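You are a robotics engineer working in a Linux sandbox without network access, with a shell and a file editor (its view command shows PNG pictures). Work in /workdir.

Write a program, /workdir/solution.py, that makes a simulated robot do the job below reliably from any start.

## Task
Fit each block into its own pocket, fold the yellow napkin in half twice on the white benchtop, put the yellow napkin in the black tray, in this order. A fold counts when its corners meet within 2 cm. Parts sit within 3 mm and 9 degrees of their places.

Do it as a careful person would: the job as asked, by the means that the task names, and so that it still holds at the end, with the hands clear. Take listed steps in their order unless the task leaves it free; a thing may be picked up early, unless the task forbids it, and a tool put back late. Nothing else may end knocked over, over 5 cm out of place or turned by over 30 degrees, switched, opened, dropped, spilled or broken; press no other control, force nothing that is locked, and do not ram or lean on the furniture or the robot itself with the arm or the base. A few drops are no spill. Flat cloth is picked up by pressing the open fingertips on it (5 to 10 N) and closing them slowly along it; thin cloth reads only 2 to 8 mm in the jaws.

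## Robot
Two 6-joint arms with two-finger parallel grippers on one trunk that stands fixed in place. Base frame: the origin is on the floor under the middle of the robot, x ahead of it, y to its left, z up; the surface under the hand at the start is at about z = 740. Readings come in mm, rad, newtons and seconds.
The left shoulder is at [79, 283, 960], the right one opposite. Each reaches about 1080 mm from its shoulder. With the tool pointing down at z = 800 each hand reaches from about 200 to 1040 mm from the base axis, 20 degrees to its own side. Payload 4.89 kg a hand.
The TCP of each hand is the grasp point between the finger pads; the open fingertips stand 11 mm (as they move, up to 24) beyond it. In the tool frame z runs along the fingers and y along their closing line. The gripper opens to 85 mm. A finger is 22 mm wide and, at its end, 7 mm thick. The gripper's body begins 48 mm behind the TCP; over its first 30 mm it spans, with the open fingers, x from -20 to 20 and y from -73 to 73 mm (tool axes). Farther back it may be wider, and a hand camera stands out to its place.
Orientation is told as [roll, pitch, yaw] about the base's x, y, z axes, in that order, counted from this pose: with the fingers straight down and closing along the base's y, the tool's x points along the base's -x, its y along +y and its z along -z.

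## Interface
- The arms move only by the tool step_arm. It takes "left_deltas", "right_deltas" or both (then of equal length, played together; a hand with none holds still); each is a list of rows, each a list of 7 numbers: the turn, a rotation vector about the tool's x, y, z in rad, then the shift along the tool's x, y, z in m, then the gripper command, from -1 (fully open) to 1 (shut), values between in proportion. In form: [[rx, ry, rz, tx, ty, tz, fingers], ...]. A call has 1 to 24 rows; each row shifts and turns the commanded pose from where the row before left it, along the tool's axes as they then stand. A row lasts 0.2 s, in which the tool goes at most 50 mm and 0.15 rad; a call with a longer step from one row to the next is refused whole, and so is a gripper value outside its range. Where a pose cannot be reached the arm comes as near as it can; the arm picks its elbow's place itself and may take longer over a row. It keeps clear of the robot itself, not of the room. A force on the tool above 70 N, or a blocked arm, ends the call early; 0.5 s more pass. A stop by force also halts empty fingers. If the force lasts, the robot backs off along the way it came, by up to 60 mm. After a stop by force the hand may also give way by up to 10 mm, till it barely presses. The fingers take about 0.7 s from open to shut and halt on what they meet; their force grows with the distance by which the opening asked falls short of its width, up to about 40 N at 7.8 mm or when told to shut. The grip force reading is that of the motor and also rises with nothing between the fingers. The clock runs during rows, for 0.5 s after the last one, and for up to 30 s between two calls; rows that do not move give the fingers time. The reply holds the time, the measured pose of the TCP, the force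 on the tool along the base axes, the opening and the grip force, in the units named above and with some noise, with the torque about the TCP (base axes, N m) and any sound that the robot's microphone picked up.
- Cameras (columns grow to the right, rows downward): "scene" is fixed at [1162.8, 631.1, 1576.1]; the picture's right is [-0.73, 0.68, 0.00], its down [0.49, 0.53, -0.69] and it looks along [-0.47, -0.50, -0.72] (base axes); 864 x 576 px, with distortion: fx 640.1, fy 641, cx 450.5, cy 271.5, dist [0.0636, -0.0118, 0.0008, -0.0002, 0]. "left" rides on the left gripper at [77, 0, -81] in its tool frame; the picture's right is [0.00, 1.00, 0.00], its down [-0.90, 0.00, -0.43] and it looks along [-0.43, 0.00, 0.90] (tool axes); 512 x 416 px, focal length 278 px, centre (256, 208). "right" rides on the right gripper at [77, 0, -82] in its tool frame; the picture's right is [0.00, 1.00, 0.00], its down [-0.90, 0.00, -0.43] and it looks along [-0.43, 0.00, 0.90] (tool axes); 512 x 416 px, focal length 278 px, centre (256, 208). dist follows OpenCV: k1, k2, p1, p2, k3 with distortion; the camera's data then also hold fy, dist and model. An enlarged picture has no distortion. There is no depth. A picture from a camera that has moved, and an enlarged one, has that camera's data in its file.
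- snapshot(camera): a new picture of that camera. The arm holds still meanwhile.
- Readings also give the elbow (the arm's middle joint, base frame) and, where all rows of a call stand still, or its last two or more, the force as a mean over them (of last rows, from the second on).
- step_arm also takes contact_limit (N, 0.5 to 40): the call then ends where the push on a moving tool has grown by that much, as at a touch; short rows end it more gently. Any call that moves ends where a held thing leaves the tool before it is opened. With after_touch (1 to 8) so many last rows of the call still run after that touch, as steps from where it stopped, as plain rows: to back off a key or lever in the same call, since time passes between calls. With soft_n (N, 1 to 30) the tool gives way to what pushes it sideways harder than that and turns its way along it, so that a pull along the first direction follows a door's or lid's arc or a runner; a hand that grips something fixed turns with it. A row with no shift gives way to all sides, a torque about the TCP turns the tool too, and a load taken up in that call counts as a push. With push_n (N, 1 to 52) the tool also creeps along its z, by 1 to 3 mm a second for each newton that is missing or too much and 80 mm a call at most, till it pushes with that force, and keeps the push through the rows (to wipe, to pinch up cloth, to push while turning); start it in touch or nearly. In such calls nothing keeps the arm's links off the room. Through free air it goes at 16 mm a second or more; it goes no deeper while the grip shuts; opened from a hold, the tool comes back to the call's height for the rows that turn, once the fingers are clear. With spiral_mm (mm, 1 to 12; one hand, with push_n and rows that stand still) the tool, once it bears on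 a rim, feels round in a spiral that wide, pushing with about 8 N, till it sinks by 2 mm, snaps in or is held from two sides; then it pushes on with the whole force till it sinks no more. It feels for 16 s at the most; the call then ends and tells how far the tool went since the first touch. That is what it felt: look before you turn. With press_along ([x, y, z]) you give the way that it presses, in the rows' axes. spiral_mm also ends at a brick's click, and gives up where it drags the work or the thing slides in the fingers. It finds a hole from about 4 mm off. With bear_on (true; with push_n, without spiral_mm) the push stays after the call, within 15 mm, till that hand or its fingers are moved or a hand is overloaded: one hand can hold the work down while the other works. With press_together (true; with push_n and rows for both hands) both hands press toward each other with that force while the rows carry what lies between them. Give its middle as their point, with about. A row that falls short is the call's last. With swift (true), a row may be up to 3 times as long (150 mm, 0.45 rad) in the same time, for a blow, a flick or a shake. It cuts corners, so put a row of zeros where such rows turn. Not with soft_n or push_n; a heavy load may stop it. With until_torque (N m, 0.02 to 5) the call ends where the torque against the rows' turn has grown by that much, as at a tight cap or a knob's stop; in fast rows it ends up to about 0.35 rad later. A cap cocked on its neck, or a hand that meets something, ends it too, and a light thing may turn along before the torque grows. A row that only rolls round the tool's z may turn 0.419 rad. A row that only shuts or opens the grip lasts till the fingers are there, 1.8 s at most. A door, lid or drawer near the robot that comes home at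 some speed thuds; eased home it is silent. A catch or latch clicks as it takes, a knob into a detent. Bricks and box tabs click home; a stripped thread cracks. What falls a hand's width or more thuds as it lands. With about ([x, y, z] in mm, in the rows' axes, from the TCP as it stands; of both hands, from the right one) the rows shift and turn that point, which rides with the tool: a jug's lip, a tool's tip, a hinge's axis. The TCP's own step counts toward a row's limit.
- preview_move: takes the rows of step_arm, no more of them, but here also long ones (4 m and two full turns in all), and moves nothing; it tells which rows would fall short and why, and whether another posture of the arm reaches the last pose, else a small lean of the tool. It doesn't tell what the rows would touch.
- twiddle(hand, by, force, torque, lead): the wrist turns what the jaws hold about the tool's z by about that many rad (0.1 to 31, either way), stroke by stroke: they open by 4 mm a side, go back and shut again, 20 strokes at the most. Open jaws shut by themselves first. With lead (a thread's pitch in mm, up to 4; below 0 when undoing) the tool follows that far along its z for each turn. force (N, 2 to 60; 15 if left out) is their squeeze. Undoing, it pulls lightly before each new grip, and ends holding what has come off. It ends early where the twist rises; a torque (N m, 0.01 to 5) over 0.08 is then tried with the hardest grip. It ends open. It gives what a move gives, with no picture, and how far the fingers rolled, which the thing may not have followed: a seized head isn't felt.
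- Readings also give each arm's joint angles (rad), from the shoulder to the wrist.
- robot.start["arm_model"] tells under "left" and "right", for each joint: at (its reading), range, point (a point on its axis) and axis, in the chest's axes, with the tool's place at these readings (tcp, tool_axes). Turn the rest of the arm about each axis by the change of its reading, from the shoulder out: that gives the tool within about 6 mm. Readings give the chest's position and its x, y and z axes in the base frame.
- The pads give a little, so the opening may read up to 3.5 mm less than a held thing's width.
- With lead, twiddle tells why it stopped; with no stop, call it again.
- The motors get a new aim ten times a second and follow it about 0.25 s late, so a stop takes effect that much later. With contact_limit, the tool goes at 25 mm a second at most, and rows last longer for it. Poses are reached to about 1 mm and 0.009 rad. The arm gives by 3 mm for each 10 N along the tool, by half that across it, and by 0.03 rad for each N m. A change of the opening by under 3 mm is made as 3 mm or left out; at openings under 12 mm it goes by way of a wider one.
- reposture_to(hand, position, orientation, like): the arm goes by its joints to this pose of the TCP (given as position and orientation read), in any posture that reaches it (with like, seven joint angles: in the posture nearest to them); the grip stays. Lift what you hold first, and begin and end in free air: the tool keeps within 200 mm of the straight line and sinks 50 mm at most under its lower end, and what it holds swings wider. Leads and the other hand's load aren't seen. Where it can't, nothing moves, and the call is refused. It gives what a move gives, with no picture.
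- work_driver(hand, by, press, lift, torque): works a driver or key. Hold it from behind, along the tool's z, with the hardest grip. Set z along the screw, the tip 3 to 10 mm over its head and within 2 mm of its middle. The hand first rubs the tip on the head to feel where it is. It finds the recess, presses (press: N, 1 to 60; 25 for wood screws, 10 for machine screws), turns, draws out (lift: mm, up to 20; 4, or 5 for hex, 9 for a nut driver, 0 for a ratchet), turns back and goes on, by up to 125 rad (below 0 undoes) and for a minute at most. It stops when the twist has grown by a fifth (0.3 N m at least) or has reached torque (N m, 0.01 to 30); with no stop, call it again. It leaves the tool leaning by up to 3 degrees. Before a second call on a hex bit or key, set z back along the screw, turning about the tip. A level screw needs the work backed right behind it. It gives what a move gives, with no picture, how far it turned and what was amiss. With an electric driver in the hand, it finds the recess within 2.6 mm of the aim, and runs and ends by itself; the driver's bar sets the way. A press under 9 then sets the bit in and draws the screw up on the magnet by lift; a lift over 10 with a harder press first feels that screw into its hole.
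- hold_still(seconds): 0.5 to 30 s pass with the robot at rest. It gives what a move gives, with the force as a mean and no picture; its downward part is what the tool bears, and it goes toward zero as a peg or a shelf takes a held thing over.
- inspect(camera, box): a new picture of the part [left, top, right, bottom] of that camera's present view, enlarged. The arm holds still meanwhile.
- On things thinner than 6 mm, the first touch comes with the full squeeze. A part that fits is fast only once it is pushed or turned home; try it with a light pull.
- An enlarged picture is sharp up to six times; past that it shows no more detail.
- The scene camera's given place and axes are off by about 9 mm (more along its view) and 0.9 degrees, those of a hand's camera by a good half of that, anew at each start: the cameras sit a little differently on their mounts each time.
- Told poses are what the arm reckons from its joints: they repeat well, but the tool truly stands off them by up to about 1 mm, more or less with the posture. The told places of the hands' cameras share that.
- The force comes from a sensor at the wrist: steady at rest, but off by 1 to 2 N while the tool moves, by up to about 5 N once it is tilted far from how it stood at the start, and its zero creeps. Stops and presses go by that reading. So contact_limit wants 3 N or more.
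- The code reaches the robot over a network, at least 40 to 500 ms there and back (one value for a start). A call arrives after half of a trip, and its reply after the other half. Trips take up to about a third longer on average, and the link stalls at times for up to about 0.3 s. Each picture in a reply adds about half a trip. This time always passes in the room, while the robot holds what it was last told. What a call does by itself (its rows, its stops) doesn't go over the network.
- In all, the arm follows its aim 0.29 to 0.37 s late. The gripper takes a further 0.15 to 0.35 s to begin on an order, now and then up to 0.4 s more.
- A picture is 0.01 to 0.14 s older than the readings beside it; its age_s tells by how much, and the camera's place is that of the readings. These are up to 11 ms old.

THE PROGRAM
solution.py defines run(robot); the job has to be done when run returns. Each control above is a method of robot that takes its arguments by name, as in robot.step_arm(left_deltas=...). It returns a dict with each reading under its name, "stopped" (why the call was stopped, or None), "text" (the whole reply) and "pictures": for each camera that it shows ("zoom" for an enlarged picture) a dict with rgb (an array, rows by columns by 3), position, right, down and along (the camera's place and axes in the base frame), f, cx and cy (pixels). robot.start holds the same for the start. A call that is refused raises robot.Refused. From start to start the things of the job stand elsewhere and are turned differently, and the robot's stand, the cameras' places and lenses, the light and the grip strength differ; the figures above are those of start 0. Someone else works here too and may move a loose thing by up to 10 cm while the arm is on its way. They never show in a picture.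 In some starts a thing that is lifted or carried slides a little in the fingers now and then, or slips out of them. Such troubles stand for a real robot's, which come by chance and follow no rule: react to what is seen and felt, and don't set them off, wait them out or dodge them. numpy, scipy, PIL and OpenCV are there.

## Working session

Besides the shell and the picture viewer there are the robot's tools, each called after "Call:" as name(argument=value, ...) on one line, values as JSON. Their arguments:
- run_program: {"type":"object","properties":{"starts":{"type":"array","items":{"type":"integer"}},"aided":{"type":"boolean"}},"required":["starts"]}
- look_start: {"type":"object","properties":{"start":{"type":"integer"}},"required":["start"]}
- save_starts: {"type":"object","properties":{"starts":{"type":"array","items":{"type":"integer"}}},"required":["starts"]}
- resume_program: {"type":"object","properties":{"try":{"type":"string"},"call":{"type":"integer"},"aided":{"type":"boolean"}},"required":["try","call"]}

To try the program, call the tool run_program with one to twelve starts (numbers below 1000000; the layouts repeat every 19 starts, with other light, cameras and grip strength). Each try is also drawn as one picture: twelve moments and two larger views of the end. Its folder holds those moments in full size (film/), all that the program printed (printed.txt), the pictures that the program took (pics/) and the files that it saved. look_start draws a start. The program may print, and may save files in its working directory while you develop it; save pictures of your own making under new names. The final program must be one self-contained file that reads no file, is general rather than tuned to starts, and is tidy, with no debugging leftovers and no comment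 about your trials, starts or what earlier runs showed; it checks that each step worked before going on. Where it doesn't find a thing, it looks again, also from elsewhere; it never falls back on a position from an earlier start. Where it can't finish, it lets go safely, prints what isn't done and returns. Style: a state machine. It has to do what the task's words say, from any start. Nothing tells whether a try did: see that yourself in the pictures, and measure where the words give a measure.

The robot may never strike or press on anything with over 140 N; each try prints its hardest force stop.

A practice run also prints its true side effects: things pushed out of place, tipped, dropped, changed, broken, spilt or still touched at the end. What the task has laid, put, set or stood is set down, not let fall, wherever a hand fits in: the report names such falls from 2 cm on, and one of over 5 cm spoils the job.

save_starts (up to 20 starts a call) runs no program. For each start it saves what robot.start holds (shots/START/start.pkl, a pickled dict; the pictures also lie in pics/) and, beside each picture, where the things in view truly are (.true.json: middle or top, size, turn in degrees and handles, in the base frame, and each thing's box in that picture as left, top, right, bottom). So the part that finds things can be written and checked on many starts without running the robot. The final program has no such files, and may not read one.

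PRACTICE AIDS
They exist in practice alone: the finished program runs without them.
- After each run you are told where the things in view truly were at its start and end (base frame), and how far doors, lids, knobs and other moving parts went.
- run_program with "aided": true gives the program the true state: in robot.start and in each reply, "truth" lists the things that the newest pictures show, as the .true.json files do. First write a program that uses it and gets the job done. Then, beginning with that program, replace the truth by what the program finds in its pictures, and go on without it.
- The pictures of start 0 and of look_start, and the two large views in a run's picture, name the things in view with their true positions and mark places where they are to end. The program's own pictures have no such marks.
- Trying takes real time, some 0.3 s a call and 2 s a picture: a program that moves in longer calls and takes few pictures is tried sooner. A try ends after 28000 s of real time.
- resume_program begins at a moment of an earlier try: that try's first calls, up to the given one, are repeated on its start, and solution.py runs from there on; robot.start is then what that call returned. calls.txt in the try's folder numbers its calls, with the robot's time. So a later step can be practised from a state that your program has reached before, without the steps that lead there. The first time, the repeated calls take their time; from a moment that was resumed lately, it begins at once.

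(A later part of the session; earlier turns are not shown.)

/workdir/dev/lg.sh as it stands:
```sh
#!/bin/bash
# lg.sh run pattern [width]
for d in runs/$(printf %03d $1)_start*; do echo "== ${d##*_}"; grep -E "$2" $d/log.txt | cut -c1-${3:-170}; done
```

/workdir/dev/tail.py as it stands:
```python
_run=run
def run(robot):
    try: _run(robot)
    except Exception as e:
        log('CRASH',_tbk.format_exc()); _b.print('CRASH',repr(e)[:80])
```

```bash
cd /workdir && grep -n -A22 "def stow" /tmp/src_ctx11/p8*.py | head -40; grep -n "TOWARD_CORNER" /tmp/src_ctx11/*.py /tmp/src_ctx12a/*.py; cat dev/resume521.py dev/w4.py dev/b1.py; cat dev/hooks.py | head -80; ls
```

```text
477:    def stow(self, place, pickup):
478-        """Take all layers of the folded napkin by their faces, let it hang, and trail it down in the tray."""
479-        rig, arm = self.rig, self.rig.right
480-        self.take_edge(arm, place, pickup.axes)
481-        self.check_held(least=2.0)
482-        slant = ACROSS / 2 * pickup.at_corner
483-        half, pitch = NAPKIN_SIDE / 4 / np.cos(slant), arm.pose.lean
484-
485-        def pose_at(origin, run, height, lean):
486-            return origin @ Frame((run, 0, height), turn(0, pitch - lean) @ turn(-slant) @ pickup.axes).backed(tip_reach(0))
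487-
488-        here = Frame(at_height(tip_of(arm), BENCH_Z), turn(slant))
489-        rig.go({arm: [pose_at(here, 12, 80, min(pitch, 0.6)), pose_at(here, 60, 2 * half + 35, 0.3)]}, step=12)
490-        path = [(half + 15, 2 * half + 35, 0.3), (half + 5, 2 * half - 10, 0.3), (0.45 * half, 1.45 * half, 0.45),
491-                (60 - half, 55, 0.6), (27 - half, 20, 0.6)]
492-        for quarters in (0, 1, -1, 2):
493-            poses = [pose_at(self.scene.tray @ Frame((0, 0, 0), turn(slant + quarters * np.pi / 2)), *point) for point in path]
494-            if rig.allows(arm, poses + [poses[-1].backed(30)]):
495-                rig.go({arm: poses[:2]}, step=20, rest=2)
496-                self.check_held(least=2.0)
497-                rig.go({arm: poses[2:]}, step=10, rest=1)
498-                self.let_edge_go(arm)
499-                return
_D={'model': {'left': {'at': [0.05637, 0.22811, 0.0, 1.54165, 1.77064, 1.57045, 0.0562], 'range': [[-2.96706, 2.96706], [-1.65806, 1.95477], [0.0, 0.0], [0.03491, 2.86234], [-1.15192, 4.76475], [-2.96706, 2.96706], [-3.05433, 3.05433]], 'point': [[60.0, 420.0, 0.0], [52.2, 282.2, 0.0], [52.2, 282.2, 0.0], [155.5, 407.6, 414.0], [539.2, 386.0, 336.5], [532.1, 259.2, 336.5], [632.0, 253.5, 236.6]], 'axis': [[0.0, 0.0, -1.0], [0.0563, 0.9984, 0.0], [0.0, 0.0, 0.0], [0.0563, 0.9984, 0.0], [-0.0563, -0.9984, 0.0], [0.9984, -0.0563, 0.0009], [-0.0008, 0.0003, 1.0]], 'slides': [False, False, False, False, False, False, False], 'tcp': [632.1, 253.5, 94.6], 'tool_axes': [[-1.0, 0.0001, -0.0008], [0.0001, 1.0, -0.0003], [0.0008, -0.0003, -1.0]]}, 'right': {'at': [-0.09495, 0.24051, 0.0, 1.71391, 1.95512, 1.57097, -0.09477], 'range': [[-2.96706, 2.96706], [-1.65806, 1.95477], [0.0, 0.0], [0.03491, 2.86234], [-1.15192, 4.76475], [-2.96706, 2.96706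], [-3.05433, 3.05433]], 'point': [[60.0, -420.0, 0.0], [73.1, -282.6, 0.0], [73.1, -282.6, 0.0], [161.4, -422.6, 412.8], [523.3, -457.1, 266.0], [535.3, -330.7, 266.0], [635.0, -340.2, 166.1]], 'axis': [[0.0, 0.0, 1.0], [0.0948, 0.9955, 0.0], [0.0, 0.0, 0.0], [0.0948, 0.9955, 0.0], [-0.0948, -0.9955, 0.0], [-0.9955, 0.0948, -0.0006], [0.0006, -0.0002, -1.0]], 'slides': [False, False, False, False, False, False, False], 'tcp': [635.0, -340.2, 24.1], 'tool_axes': [[-1.0, 0.0001, -0.0006], [0.0001, 1.0, -0.0002], [0.0006, -0.0002, -1.0]]}}, 'chest': [0.1, 0.1, 960.1], 'fix': [[-3.3265528304944127, -0.7284228611250457, -0.35675427953181627], [[0.999994875993356, 0.00038769098928279105, 0.0031776851211895276], [-0.0003715248396605019, 0.9999869951134364, -0.0050864106493441735], [-0.0031796157513315363, 0.0050852039975870685, 0.9999820152102621]]], 'tints': {'scene': [1.0186335403726707, 1.0272108843537415, 0.9540000000000001], 'left': [1.0870445344129556, 1.008298755186722, 0.9054054054054054]}, 'board': [955.0, 77.0, 40.0], 'tray': [770.0, -521.0]}
def resumed(robot):
    _pk.dump(_D,open('shim.pkl','wb'))
    class P:
        Refused=robot.Refused
        def __getattr__(s,n): return getattr(robot,n)
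    p=P(); r=dict(robot.hold_still(seconds=0.5)); pics={}
    for c in ('left','right','scene'):
        q=robot.snapshot(camera=c); pics[c]=q['pictures'][c]; _note(q)
    r.update(arm_model=_D['model'],pictures=pics); r['chest position']=_D['chest']; p.start=r
    job=Job(p); S=job.scene; job.rig.left.fix=Frame(*_D['fix']); S.tints.update({k:np.array(v) for k,v in _D['tints'].items()})
    S.board=Frame([*_D['board'][:2],760],turn(np.radians(_D['board'][2]))); S.tray=Frame([*_D['tray'],740]); S.front=_D['tray'][0]-197; S.seated=set(SHAPES)
    _SC[0]=S; return job
def run(robot):
    resumed(robot).run(State.CHECK_QUARTER)
def run(robot):
    job=resumed(robot); job.napkin_hint=np.array([700,-220.]); job.tray_home=-485; job.hems_way=towards(np.pi)
    VISITS_ALLOWED.update({State.SHAKE_OUT:0,State.SPREAD:0,State.FIND_BLOCKS:0}); job.run(State.CHECK_HALF)
LIMIT=3300
def _mx():
    O=own(); return length(O[:,None]-O).max()
def _half():
    O=own(); return min(max(length(O[0]-O[1]),length(O[2]-O[3])),max(length(O[0]-O[3]),length(O[1]-O[2])))
_c1,_c2,_c3=Job.check_half,Job.check_quarter,Job.check_tray
def c1(self):
    r=_c1(self); log('CHECK half',r.name,'%.0f'%_half()); return r
def c2(self):
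    r=_c2(self); log('CHECK quarter',r.name,'%.0f'%_mx(),'fur %.0f'%self.sheet.cloth.furrows()); return r
def c3(self):
    r=_c3(self); log('CHECK tray',r.name,'%.0f'%_mx(),'fur %.0f'%self.sheet.cloth.furrows()); return r
Job.check_half,Job.check_quarter,Job.check_tray=c1,c2,c3
def _lim(name):
    f=getattr(Job,name)
    def g(self):
        if _time.time()-_T0>LIMIT: log('TIME'); VISITS_ALLOWED[State.LOOK_AT_NAPKIN]=0; return State.LOOK_AT_NAPKIN
        return f(self)
    setattr(Job,name,g)
_lim('spread'); _lim('shake_out')
# ---- dev hooks
import builtins as _b, traceback as _tbk, pickle as _pk, time as _time, os as _os
_LOG=open('log.txt','w'); _T0=_time.time(); _N=[0]; _TRUTH={}; _NOW=[0.0]
def log(*a):
    _b.print('[%d %.0fs/%.0f]'%(_N[0],_NOW[0],_time.time()-_T0),*[np.round(x,2).tolist() if isinstance(x,(np.ndarray,float,np.floating)) else x for x in a],file=_LOG,flush=True)
def _note(r):
    for t in r.get('truth',[]) or []: _TRUTH[t['name']]=t
_call=Rig.call
def _logged(self,control,**kw):
    _N[0]+=1
    r=_call(self,control,**kw); _note(r); _NOW[0]=r.get('t') or _NOW[0]
    if control not in('snapshot','inspect'):
        arms=[a for a in self.arms if a.name+'_deltas' in kw]
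        extra=[l for l in r['text'].split('\n') if not l.startswith(('t:','left_','right_','chest','left joints','right joints'))]
        log(' ',control,max([len(v) for k,v in kw.items() if k.endswith('deltas')]+[0]),{k:v for k,v in kw.items() if not k.endswith('deltas')} or '',
            *['%s p%s a%s f%s t%.2f w%.1f'%(a.name[0],a.pose.p.tolist(),tool_angles(a.pose).round(3).tolist(),a.force.round(1).tolist(),a.torque[0],a.opening) for a in arms],*[e[:200] for e in extra])
    else:
        name=list(r['pictures'])[0]; d=dict(r['pictures'][name]); 
        d['rgb']=cv2.imencode('.png',d['rgb'])[1]
        _os.makedirs('k',exist_ok=True)
        _pk.dump(dict(data=d,camera=kw['camera'],truth=r.get('truth'),reply={k:v for k,v in self.reply.items() if k not in('pictures','text','truth')},
                      fix={a.name:(a.fix.p,a.fix.R) for a in self.arms},mount={a.name:(a.mount.p,a.mount.R) for a in self.arms},tag=_TAG[0],tint=_SC[0].tints.get(kw['camera']) if _SC[0] else None),open('k/%03d.pkl'%_N[0],'wb'))
        log('  pic',kw['camera'],_TAG[0])
    return r
_TAG=['']
Rig.call=_logged
_init=Rig.__init__
def _init2(self,robot):
    _init(self,robot); _note(robot.start); log('begin',_time.strftime('%H:%M:%S'))
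Rig.__init__=_init2
def print(*a): log('PRINT',*a)
def _tb(sh):
    t=_TRUTH.get(sh.name+' block')
    if not t: return None
    R=turn(np.radians(t['yaw'])); c=(sh.section.max(0)+sh.section.min(0))/2
    return Frame(np.array(t['centre'])-R@at_height(c,0),R)
_SC=[None]
def _wrapstate(name):
    f=getattr(Job,name)
    def g(self):
        _SC[0]=self.scene; _TAG[0]=name; h=self.block_hand
        log('STATE',name,h.shape.name if h.shape and 'block' in name else '')
        r=f(self)
        if name=='choose_block' and r is State.TAKE_BLOCK: log('GRIP',h.shape.name,'pocket' if h.for_pocket else 'STAGE','w',h.grip.width,'cost',h.grip.cost,np.degrees(tool_angles(h.grip.hold)).round())
        if name=='find_blocks': log('FOUND',len(self.scene.seated),{s.name[:4]:(round(float(length(f.p-_tb(s).p)),1) if _tb(s) else '?') for s,f in self.scene.loose.items()})
        return r
    setattr(Job,name,g)
for _s in State:
    if hasattr(Job,_s.name.lower()): _wrapstate(_s.name.lower())
_ch=BlockHand.check_hold
def _ch2(self,p,c):
    e=self.held(); old=self.hold; _ch(self,p,c); t=_tb(self.shape)
    log('HOLD',self.shape.name,'CHANGED' if self.hold is not old else 'kept','now-exp',self.held().p-e.p,np.degrees(rotvec_of(self.held().R@e.R.T)).round(),'true-exp',(t.p-e.p) if t else '',_TRUTH.get(self.shape.name+' block',{}).get('tilt'))
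BlockHand.check_hold=_ch2
_tr=Scene.track
def _tr2(self,shape,least):
    f=self.loose[shape]; r=_tr(self,shape,least); t=_tb(shape)
    log('TRACK',shape.name,least,'LOST' if r is None else 'ok','true-last',(t.p-f.p) if t else '', 'true-seen',(t.p-r.p) if t and r else ''); return r
Scene.track=_tr2
def nap(): return _TRUTH['yellow napkin']
def own(): return np.array(nap()['own_corners'])
def lognap(tag):
    n=nap(); O=own(); log('NAP',tag,np.int32(O).tolist(),'open',n['lies_open'],'top',n['top_z'])
def gaps(tag):
    O=own(); D=length(O[:,None]-O); log('GAPS',tag,np.int32(D[np.triu_indices(4,1)]).tolist(),'MAX %.0f'%D.max(),np.int32(np.round(O[1:]-O[0])).tolist() if D.max()<80 else '')
_sn=Job.see_napkin
def _sn2(self,*a):
    s=_sn(self,*a); c=s.cloth; aided='yellow napkin' in _TRUTH
    if aided: lognap(_TAG[0])
    log('CLOTH area',c.area/340**2,'sides',np.int32(length(s.sides)),'misfit %.0f'%s.misfit,'hems',[(int(h.span),sum(h.cornered)) for h in c.hems[:4]])
    try:
        if c.area>0.7*340**2: log('LACKS',[np.int32(np.round(s.weave(k,5).lacks[:,0])).tolist() for k in range(4)],[bool(s.open_from(k)) for k in range(4)])
        if _TAG[0]=='check_half':
            log('MISMATCH %.1f'%s.mismatch(s.side_facing(self.hems_way)))
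        if _TAG[0]=='check_tray': log('TRAY',np.int32(self.scene.tray.local(at_height(s.corners,740))[:,:2]).tolist(),np.int32(np.array(nap()['corners'])-[*_TRUTH['kit tray']['top'][:2],740]).tolist() if aided else '')
    except Exception as e: log('ERR',repr(e))
    if _TAG[0].startswith(('check','stow','fold_tw')):
        if aided: gaps(_TAG[0])
        O=own()[:,:2] if aided else s.corners
        if _TAG[0]=='check_half': O=s.corners
__pycache__
dev
mk.sh
pics
runs
shots
solution.py
src
src_037
start0
v
```

```bash
cd /workdir && ls runs | tail -20; ls runs/085_start15 | head -20; grep -n "TOWARD_CORNER" -r runs/085_start15/*.py runs/081*/*.py 2>/dev/null | head; sed -n 80,200p dev/hooks.py; cat mk.sh; cat dev/seq.py; cat dev/sh.py
```

```text
081_start89
081_start92
081_start94
082_start15
083_start15
084_start5
084_start8
085_start15
086_start100
086_start102
086_start103
086_start106
086_start108
086_start109
086_start111
086_start113
086_start119
086_start122
086_start95
086_start98
calls.txt
film
film.png
k
log.txt
pics
printed.txt
shim.pkl
solution.py
runs/085_start15/solution.py:1773:TOWARD_CORNER = 25.0
runs/085_start15/solution.py:2248:        here = ledge @ Frame((0, ledge.local(far.carry((-QUARTER_SIDE, TOWARD_CORNER, 0)))[1], 0))
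runs/085_start15/solution.py:2254:            lined_up = self.scene.tray @ Frame((0, 0, 0), turn(ledge.yaw + quarters * np.pi / 2)) @ Frame((0, TOWARD_CORNER, 0))
        if _TAG[0]=='check_half': O=s.corners
        t=_TAG[0]; _TAG[0]='s_'+t; self.rig.overview(prism(np.vstack([s.corners+25,s.corners-25]),740,770)); _TAG[0]=t
    return s
Job.see_napkin=_sn2
def glance(H,tag):
    t=_TAG[0]; _TAG[0]=tag; P=np.array([tip_of(a)[:2] for a in H.holds]); z=max(tip_of(a)[2] for a in H.holds)
    H.rig.overview(prism(np.vstack([P+90,P-90]),740,z+20)); _TAG[0]=t
    if 'yellow napkin' in _TRUTH: lognap(tag)
_pi=NapkinHands.pinch
def _pi2(self,g,*f):
    log('PINCH line %.2f cost %.2f'%(g.line-ACROSS,g.cost),*[(a.name[0],g.places[a].round().tolist(),np.round(h,2).tolist(),'corner at %.0f'%length(own()[:,:2]-g.places[a]).min() if 'yellow napkin' in _TRUTH else '') for a,h in g.holds.items()])
    try: _pi(self,g,*f)
    finally: log('PINCHED',[a.opening for a in g.holds])
    if False:
        t=_TAG[0]; _TAG[0]='p_'+t
        for a in g.holds:
            p=tip_of(a); y=a.pose.R[:,1]; self.rig.view(a,np.array([p+70*y,p-70*y,p+UP*30,p-UP*20]))
        _TAG[0]=t
NapkinHands.pinch=_pi2
_sf=NapkinHands.take_edge
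def _sf2(self,ledge,least):
    arm=self.rig.right
    try: return _sf(self,ledge,least)
    finally:
        log('FACES',arm.name,arm.opening,'pitch %.2f'%arm.pose.lean,ledge.p[:2].round())
        t=_TAG[0]; _TAG[0]='g_'+t; self.rig.view(arm); _TAG[0]=t
NapkinHands.take_edge=_sf2
_ha=NapkinHands.hang
def _ha2(self,here,start):
    _ha(self,here,start)
    if _TAG[0]!='spread': glance(self,'h_'+_TAG[0])
NapkinHands.hang=_ha2
_dt=NapkinHands.draw_taut
def _dt2(self,*s):
    r=_dt(self,*s); log('TAUT',r); return r
NapkinHands.draw_taut=_dt2

_tu=NapkinHands.tug
def _tu2(self,g,puller,by):
    log('TUG by %.0f'%by,puller.name[0],*[(a.name[0],g.places[a].round().tolist(),np.round(h,2).tolist()) for a,h in g.holds.items()]); _tu(self,g,puller,by)
NapkinHands.tug=_tu2
_sm=Job.smooth
def _sm2(self):
    log('SLACK',[[int(s.amount) for s in g] for g in self.sheet.slacks()]); return _sm(self)
Job.smooth=_sm2
_fe=Job.far_end
def _fe2(self,inland,depth):
    f=self.sheet.end(inland); log('FAR',f.p[:2],'over',-self.ledge.local(f.carry((-depth,0,0)))[0],'yaw',f.yaw); return _fe(self,inland,depth)
Job.far_end=_fe2
#!/bin/bash
cd /workdir; cat src/p*.py dev/hooks.py "$@" dev/tail.py > solution.py; python3 -m py_compile solution.py && python3 dev/smoke.py
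import sys,glob,re
for f in sorted(glob.glob('runs/%03d_start*/log.txt'%int(sys.argv[1]))):
    out=[];t0=None;last=''
    for l in open(f):
        m=re.match(r'\[(\d+) (\d+)s/(\d+)\] (\w+) ?(.*)',l)
        if not m: continue
        n,t,w,k,r=m.groups()
        if k=='STATE':
            s=r.split()[0]
            if s=='look_at_napkin' and t0 is None: t0=w; out.append('@%sm'%(int(w)//60))
            c={'spread':'SP','smooth':'s','shake_out':'SH','fold_once':'F1','fold_twice':'F2','stow':'ST','make_room':'room'}.get(s)
            if c: out.append(c)
        if k=='CLOTH' and t0:
            a=r.split()[1][1:4]
            if out[-1]!=a: out.append(a)
        if k=='CHECK': out.append('<%s>'%r.split()[-1])
        if k=='PRINT' and t0 and out[-1]!='!': out.append('!')
    print(f.split('_start')[1].split('/')[0],' '.join(out)[:420],'@%dm'%(int(w)//60))
import sys,pickle,glob,numpy as np,cv2
# sh.py cols width run[,run..] sel[,sel..]   sel = number or tag prefix ; run = 005_10
cols,w=int(sys.argv[1]),int(sys.argv[2]); ims=[]
for r in sys.argv[3].split(','):
    a,b=r.split('_'); d=f'runs/{int(a):03d}_start{b}'
    for f in sorted(glob.glob(d+'/k/*.pkl')):
        k=pickle.load(open(f,'rb')); n=int(f.split('/')[-1][:-4])
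        if any((s.isdigit() and int(s)==n) or (not s.isdigit() and k['tag'].startswith(s)) or s=='all' for s in sys.argv[4].split(',')):
            im=cv2.imdecode(k['data']['rgb'],1)[...,::-1].copy()
            im=np.uint8(np.clip(im*(225/max(40,np.percentile(im,99))),0,255))
            dd=k['data']; R=np.column_stack([dd['right'],dd['down'],dd['along']])
            for t in k['truth'] or []:
                if 'own_corners' in t and len(sys.argv)<6:
                    for i,c in enumerate(t['own_corners']):
                        q=(np.array(c)-dd['position'])@R
                        if q[2]>10:
                            p=(int(dd['cx']+dd['f']*q[0]/q[2]),int(dd['cy']+dd['f']*q[1]/q[2]))
                            cv2.circle(im,p,4,(0,0,255),1); cv2.putText(im,str(i),(p[0]+4,p[1]-4),0,.5,(0,0,255),1)
            im=cv2.resize(im,(w,int(w*416/512)),interpolation=cv2.INTER_AREA)
            cv2.putText(im,f"{b} {n} {k['tag']}",(4,14),0,.45,(0,255,0),1); ims.append(im)
while len(ims)%cols: ims.append(ims[0]*0)
cv2.imwrite('v/a.png',np.vstack([np.hstack(ims[i:i+cols]) for i in range(0,len(ims),cols)]))
```

```bash
cd /workdir && python3 dev/seq.py 086 | cut -c1-420; cat dev/q3.py; cat dev/pc.py
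```

```text
100 @5m .27 SP .78 s .78 s .87 s .9 s SP .8 s .82 s .84 s SP .76 s .89 s .93 s .96 s F1 .47 <17> SP .76 s .77 SP .75 s .92 s .94 s F1 .48 <5> F2 .45 .24 <0> SH .28 SP .38 SP .73 s .91 s .93 s .94 s F1 .47 <13> F2 .44 .25 <0> SH .31 SP .41 SP .69 s .73 SP .74 s .86 s .87 s .86 s .86 s ! @56m
102 @6m .26 room .25 SP .79 s .83 s .84 s SP .76 s .87 s .93 s .93 s F1 .47 <17> F2 .46 F2 .45 .23 <0> ST .23 .22 <0> ! @23m
103 @4m .26 SP .56 SP .31 SP .34 SP .3 SH ! .3 SP .38 SP .76 SP .75 s .82 s .88 s .94 s .95 s F1 ! .28 SP .33 SP .77 s .77 SP .8 s .85 s .89 s .89 s .92 s F1 ! .3 SP .33 SP .48 SP .71 s .71 SP .69 s .69 SP .65 SP .69 s .69 SP .77 ! @56m
106 @7m .25 SP .27 SP ! .27 SP .3 SP .63 SP .84 SP .75 s .9 s .93 s .93 s .94 s F1 .48 <6> F2 .45 .23 <0> ST .24 .22 <0> SH .3 SP .56 SP ! .56 SP .74 s .92 s .93 s F1 .48 <21> F2 .44 SP .44 SP .36 SH .27 SP .38 ! @58m
108 @5m .27 room .27 SP .67 SP .31 SP .56 SP .65 SP .71 SP .69 s .69 SP .76 s .89 s .94 s F1 .48 <5> F2 .44 SP .55 SP .77 s .8 s SP .75 s .91 s .93 s F1 .46 <14> F2 .47 .23 <0> ST .23 .22 <0> SH .33 room .33 SP .58 SP .75 s .86 s .91 s .92 s .93 s .93 s .93 s SP .75 s .83 s .85 s .85 s .87 s ! @58m
109 @4m .28 SP .8 s .9 s .93 s .95 s F1 .47 <20> F2 .45 SP .43 SP .45 SP ! .46 SP ! .48 SH .36 SP .47 SP .84 s .84 s SP .77 s .79 s .88 s .92 s F1 .48 <16> F2 .46 .23 <0> ST .23 .24 <0> ! @37m
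111 @5m .28 SP .42 SP .84 s .93 s .95 s F1 .48 <18> F2 .46 .23 <0> ST .24 ST .23 <0> SH .43 SP ! .36 SP .43 SP .74 s .9 s .91 s .93 s F1 .47 <16> F2 .46 .23 <0> ST .23 ST .23 .24 <0> ! @36m
113 @7m .25 SP .58 SP .79 s .79 s SP .75 s .76 SP .32 SP .66 SP .76 s .88 s .93 s F1 .47 <4> F2 .42 SP .33 SP .51 SP .29 SP .82 SP .8 s .93 s .94 s .95 s F1 .48 <14> F2 .47 .23 <78> ST .24 .23 <0> ! @49m
119 @5m .26 SP ! .72 SP .32 SP .44 SP .81 s .81 s SP .79 s .86 s .92 s .95 s F1 .48 <4> F2 .42 .24 <0> ST .23 ST .2 .23 <0> ! @29m
122 @4m .26 SP .33 SP .73 SP .75 s .75 SP .79 s .86 s .93 s .94 s F1 ! .19 SP .26 SP .68 SP .74 s .74 SP ! .73 s .77 SP .8 s .88 s .89 s .93 s F1 ! .27 SP .5 SP .75 s .83 s .84 s .93 s F1 ! .27 SP .32 SP .63 SP .43 SP .71 SP .71 ! @56m
95 @5m .26 room .26 SP .83 s .88 s .89 s .91 s .9 s .91 s SP .76 s .89 s .92 s .92 s .93 s F1 .47 <31> F2 .46 .23 <0> ST .23 ST .23 .21 <0> SH .27 room .26 SP .36 SP .7 SP .76 s .84 s .89 s .91 s .91 s .9 s .92 s F1 .47 <8> F2 .46 .23 <0> ST .24 ST .24 .22 <0> ! @41m
98 @4m .3 SP .86 SP .76 s .76 SP .77 s .9 s .95 s .96 s F1 .48 <6> F2 .47 .23 <0> ST .24 ST .24 <0> ! @19m
exec(open('dev/common.py').read())
import re,json
def naps(L,tag): return [(int(m[1]),i,np.array(json.loads(m[2]))) for i,l in enumerate(L) for m in [re.search(r'^\[(\d+).*NAP '+tag+r' (\[\[.*\]\])',l)] if m]
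ims=[]
for d in sorted(glob.glob('runs/08[16]_start*')):
    L=open(d+'/log.txt').read().split('\n'); F=naps(L,'look_at_napkin'); H=naps(L,'check_half'); seen=set()
    for n,i,O in H:
        m,j,P=[f for f in F if f[1]<i][-1]
        if m in seen: continue
        seen.add(m)
        p,k=kpic(f'{d}/k/{m:03d}.pkl'); C=Colours(p,k['tint']); mid=P[:,:2].mean(0); plan=Plan(mid-230,mid+230,1.25)
        c=see_cloth(p,C,plan,np.zeros(p.hand.shape,bool),1); s=Sheet(c)
        idx=length(P[:,None,:2]-s.corners).argmin(1); miss=length(c.outline[:,None]-s.corners).min(0)[idx]
        D=length(O[:,None]-O)+np.eye(4)*999; g=D.min(1)
        print(d[5:8],d[14:],m,' '.join('[z%2d off%2d see%2d>z%2d g%2d]'%(P[q,2]-740,length(P[q,:2]-s.corners[idx[q]]),miss[q],O[q,2]-740,g[q]) for q in range(4)))
# python3 dev/pc.py cols w run start:call ...   (raw pictures, no marks)
import sys,pickle,cv2,numpy as np
cols,w,run=int(sys.argv[1]),int(sys.argv[2]),sys.argv[3]; h=int(w*0.72); T=[]
for a in sys.argv[4:]:
    s,c=a.split(':'); r=run
    if '_' in s: r,s=s.split('_')
    for c in c.split(','):
        k=pickle.load(open('runs/%03d_start%s/k/%03d.pkl'%(int(r),s,int(c)),'rb')); im=cv2.imdecode(k['data']['rgb'],1)[...,::-1]
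        f=min(w/im.shape[1],h/im.shape[0]); im=cv2.resize(im,None,fx=f,fy=f,interpolation=cv2.INTER_AREA); t=np.zeros((h,w,3),np.uint8); t[:im.shape[0],:im.shape[1]]=im[:h,:w]
        cv2.putText(t,f'{s}:{c}',(2,14),0,0.5,(0,255,0),1); T.append(t)
T+=[T[0]*0]*(-len(T)%cols); cv2.imwrite('v/a.png',np.vstack([np.hstack(T[i:i+cols]) for i in range(0,len(T),cols)]))
```

```bash
cd /workdir; dev/lg.sh 086 'GAPS (check_q|check_t)' 200 | cut -c1-200
```

```text
== start*dev/lg.sh: line 3: printf: 086: invalid octal number
grep: runs/000_start*/log.txt: No such file or directory
```

```bash
cd /workdir && dev/lg.sh 86 'GAPS (check_q|check_t)' 200 | cut -c1-200; dev/lg.sh 81 'GAPS (check_q|check_t)' 200 | cut -c1-200;  dev/lg.sh 85 'GAPS' 200
```

```text
== start100
[559 1062s/1766] GAPS check_quarter [21, 3, 5, 20, 26, 7] MAX 26 [[21, 3, 4], [1, 3, 0], [-4, -3, 0]]
[738 1486s/2666] GAPS check_quarter [16, 17, 17, 6, 7, 7] MAX 18 [[3, 0, -16], [9, 2, -15], [3, 7, -16]]
== start102
[374 825s/1226] GAPS check_quarter [14, 10, 7, 11, 7, 7] MAX 14 [[-13, 3, -5], [-3, 2, -10], [-6, 4, -3]]
[409 926s/1407] GAPS check_tray [46, 34, 17, 80, 63, 19] MAX 80 
== start103
== start106
[469 1102s/1891] GAPS check_quarter [6, 16, 7, 18, 10, 12] MAX 19 [[-3, 5, -2], [-5, 1, 16], [3, 3, 6]]
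[501 1192s/2052] GAPS check_tray [35, 61, 40, 96, 75, 21] MAX 96 
== start108
[600 1272s/2320] GAPS check_quarter [12, 5, 5, 16, 16, 1] MAX 17 [[-3, -11, 4], [-1, 5, 1], [-1, 5, 0]]
[649 1368s/2475] GAPS check_tray [84, 52, 38, 34, 61, 40] MAX 85 
== start109
[577 1172s/2088] GAPS check_quarter [4, 4, 18, 2, 20, 19] MAX 21 [[3, -1, 3], [1, -1, 4], [-13, -13, -3]]
[610 1252s/2266] GAPS check_tray [4, 3, 55, 3, 56, 53] MAX 56 [[2, 3, 2], [2, 0, 3], [39, -39, -1]]
== start111
[312 651s/942] GAPS check_quarter [6, 6, 22, 8, 24, 25] MAX 26 [[5, -4, 1], [5, 4, 1], [-14, -3, 17]]
[358 766s/1135] GAPS check_tray [47, 93, 83, 64, 53, 20] MAX 94 
[542 1238s/2005] GAPS check_quarter [20, 17, 17, 9, 15, 13] MAX 21 [[1, 8, -19], [8, 3, -15], [-1, -7, -16]]
[588 1353s/2183] GAPS check_tray [21, 13, 12, 21, 16, 5] MAX 21 [[8, -14, -14], [-3, 4, -13], [0, 0, -12]]
== start113
[640 1539s/2815] GAPS check_quarter [48, 52, 45, 10, 8, 15] MAX 52 [[-1, 48, 4], [5, 52, -4], [-8, 45, 1]]
[673 1626s/2978] GAPS check_tray [25, 72, 25, 65, 11, 75] MAX 75 [[-24, -6, 4], [-15, -71, 0], [-23, 3, 11]]
== start119
[482 983s/1539] GAPS check_quarter [4, 13, 1, 12, 4, 14] MAX 14 [[3, -3, 2], [11, 7, 1], [-1, -1, 0]]
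[535 1107s/1774] GAPS check_tray [44, 42, 45, 5, 2, 7] MAX 45 [[24, -38, 1], [19, -38, 0], [26, -37, 0]]
== start122
== start95
[420 834s/1130] GAPS check_quarter [29, 19, 31, 32, 3, 34] MAX 35 [[-22, -20, -1], [-10, 5, 16], [-24, -20, -4]]
[467 952s/1312] GAPS check_tray [27, 72, 35, 48, 20, 63] MAX 72 [[7, 27, -1], [-14, 71, 1], [27, 23, 1]]
[701 1510s/2288] GAPS check_quarter [6, 5, 5, 8, 5, 10] MAX 10 [[-4, 4, -3], [1, -3, -5], [-1, 5, 1]]
[749 1631s/2468] GAPS check_tray [99, 56, 5, 44, 103, 61] MAX 104 
== start98
[357 687s/994] GAPS check_quarter [5, 7, 4, 7, 6, 8] MAX 8 [[5, -1, 0], [3, 2, 7], [1, 4, -1]]
[404 797s/1167] GAPS check_tray [8, 8, 2, 8, 10, 9] MAX 10 [[6, 6, 0], [3, 3, 7], [-2, 0, -1]]
== start76
[789 1632s/2389] GAPS check_quarter [5, 10, 16, 14, 14, 19] MAX 19 [[-4, 3, 0], [3, -10, 2], [-13, -3, 10]]
== start77
[341 654s/1203] GAPS check_quarter [1, 5, 7, 6, 5, 8] MAX 9 [[-1, 1, 1], [5, 3, 1], [-3, 6, 2]]
[373 732s/1370] GAPS check_tray [1, 4, 6, 4, 5, 9] MAX 9 [[0, 0, 1], [-1, 4, 1], [-2, -5, 3]]
== start78
[429 1011s/2017] GAPS check_quarter [2, 13, 17, 13, 18, 9] MAX 18 [[2, -2, 0], [7, 5, -10], [1, 11, -13]]
== start81
== start82
[706 1408s/2998] GAPS check_quarter [20, 10, 9, 18, 21, 16] MAX 21 [[-5, -11, 16], [8, -3, 6], [-6, 6, 3]]
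[870 1787s/3681] GAPS check_quarter [17, 4, 12, 14, 12, 13] MAX 17 [[-13, 4, 11], [-1, -1, 4], [-10, 8, 0]]
== start83
== start84
[446 812s/1781] GAPS check_quarter [262, 12, 12, 258, 253, 5] MAX 262 
[775 1521s/2970] GAPS check_quarter [40, 30, 41, 40, 39, 12] MAX 41 [[-34, 9, 20], [-18, 19, -16], [-30, 23, -17]]
== start86
[559 1257s/2454] GAPS check_quarter [12, 8, 10, 7, 6, 3] MAX 12 [[-7, 10, -1], [-7, 3, -4], [-9, 4, -2]]
[601 1358s/2634] GAPS check_tray [10, 7, 10, 7, 7, 4] MAX 10 [[-8, -6, 0], [-2, -6, -4], [-2, -10, -2]]
== start87
[467 1018s/1744] GAPS check_quarter [33, 28, 3, 12, 33, 30] MAX 34 [[-13, -30, 6], [-1, -28, 4], [-3, 2, 1]]
[715 1636s/2787] GAPS check_quarter [3, 22, 21, 24, 23, 6] MAX 25 [[-2, 2, -1], [-4, -22, 4], [2, -21, 1]]
== start89
== start92
== start94
[482 1025s/1882] GAPS check_quarter [6, 6, 5, 9, 10, 4] MAX 11 [[-2, 6, 1], [6, 2, -1], [5, -2, 0]]
[514 1107s/2031] GAPS check_tray [6, 5, 5, 5, 8, 2] MAX 8 [[-6, -2, 0], [-4, 3, -1], [-2, 5, -1]]
== start15
[6 762s/9] GAPS check_half [9, 331, 333, 330, 332, 7] MAX 333 
[21 798s/61] GAPS fold_twice [9, 328, 330, 328, 330, 13] MAX 330 
[36 838s/136] GAPS check_quarter [6, 13, 12, 16, 12, 8] MAX 16 [[1, 6, 0], [13, -5, 0], [12, 2, 4]]
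[53 881s/192] GAPS stow [8, 13, 16, 15, 13, 10] MAX 16 [[-8, 0, 2], [2, 12, 5], [-7, 11, 10]]
[71 928s/307] GAPS check_tray [3, 17, 14, 17, 13, 5] MAX 18 [[-3, 2, 1], [9, 15, 0], [4, 14, 2]]
```

```bash
cd /workdir && python3 dev/sh.py 4 400 86_95,86_98,86_102,86_106,86_108,86_109,86_111,86_113,86_119 s_check_t
```

```text
(no output)
```

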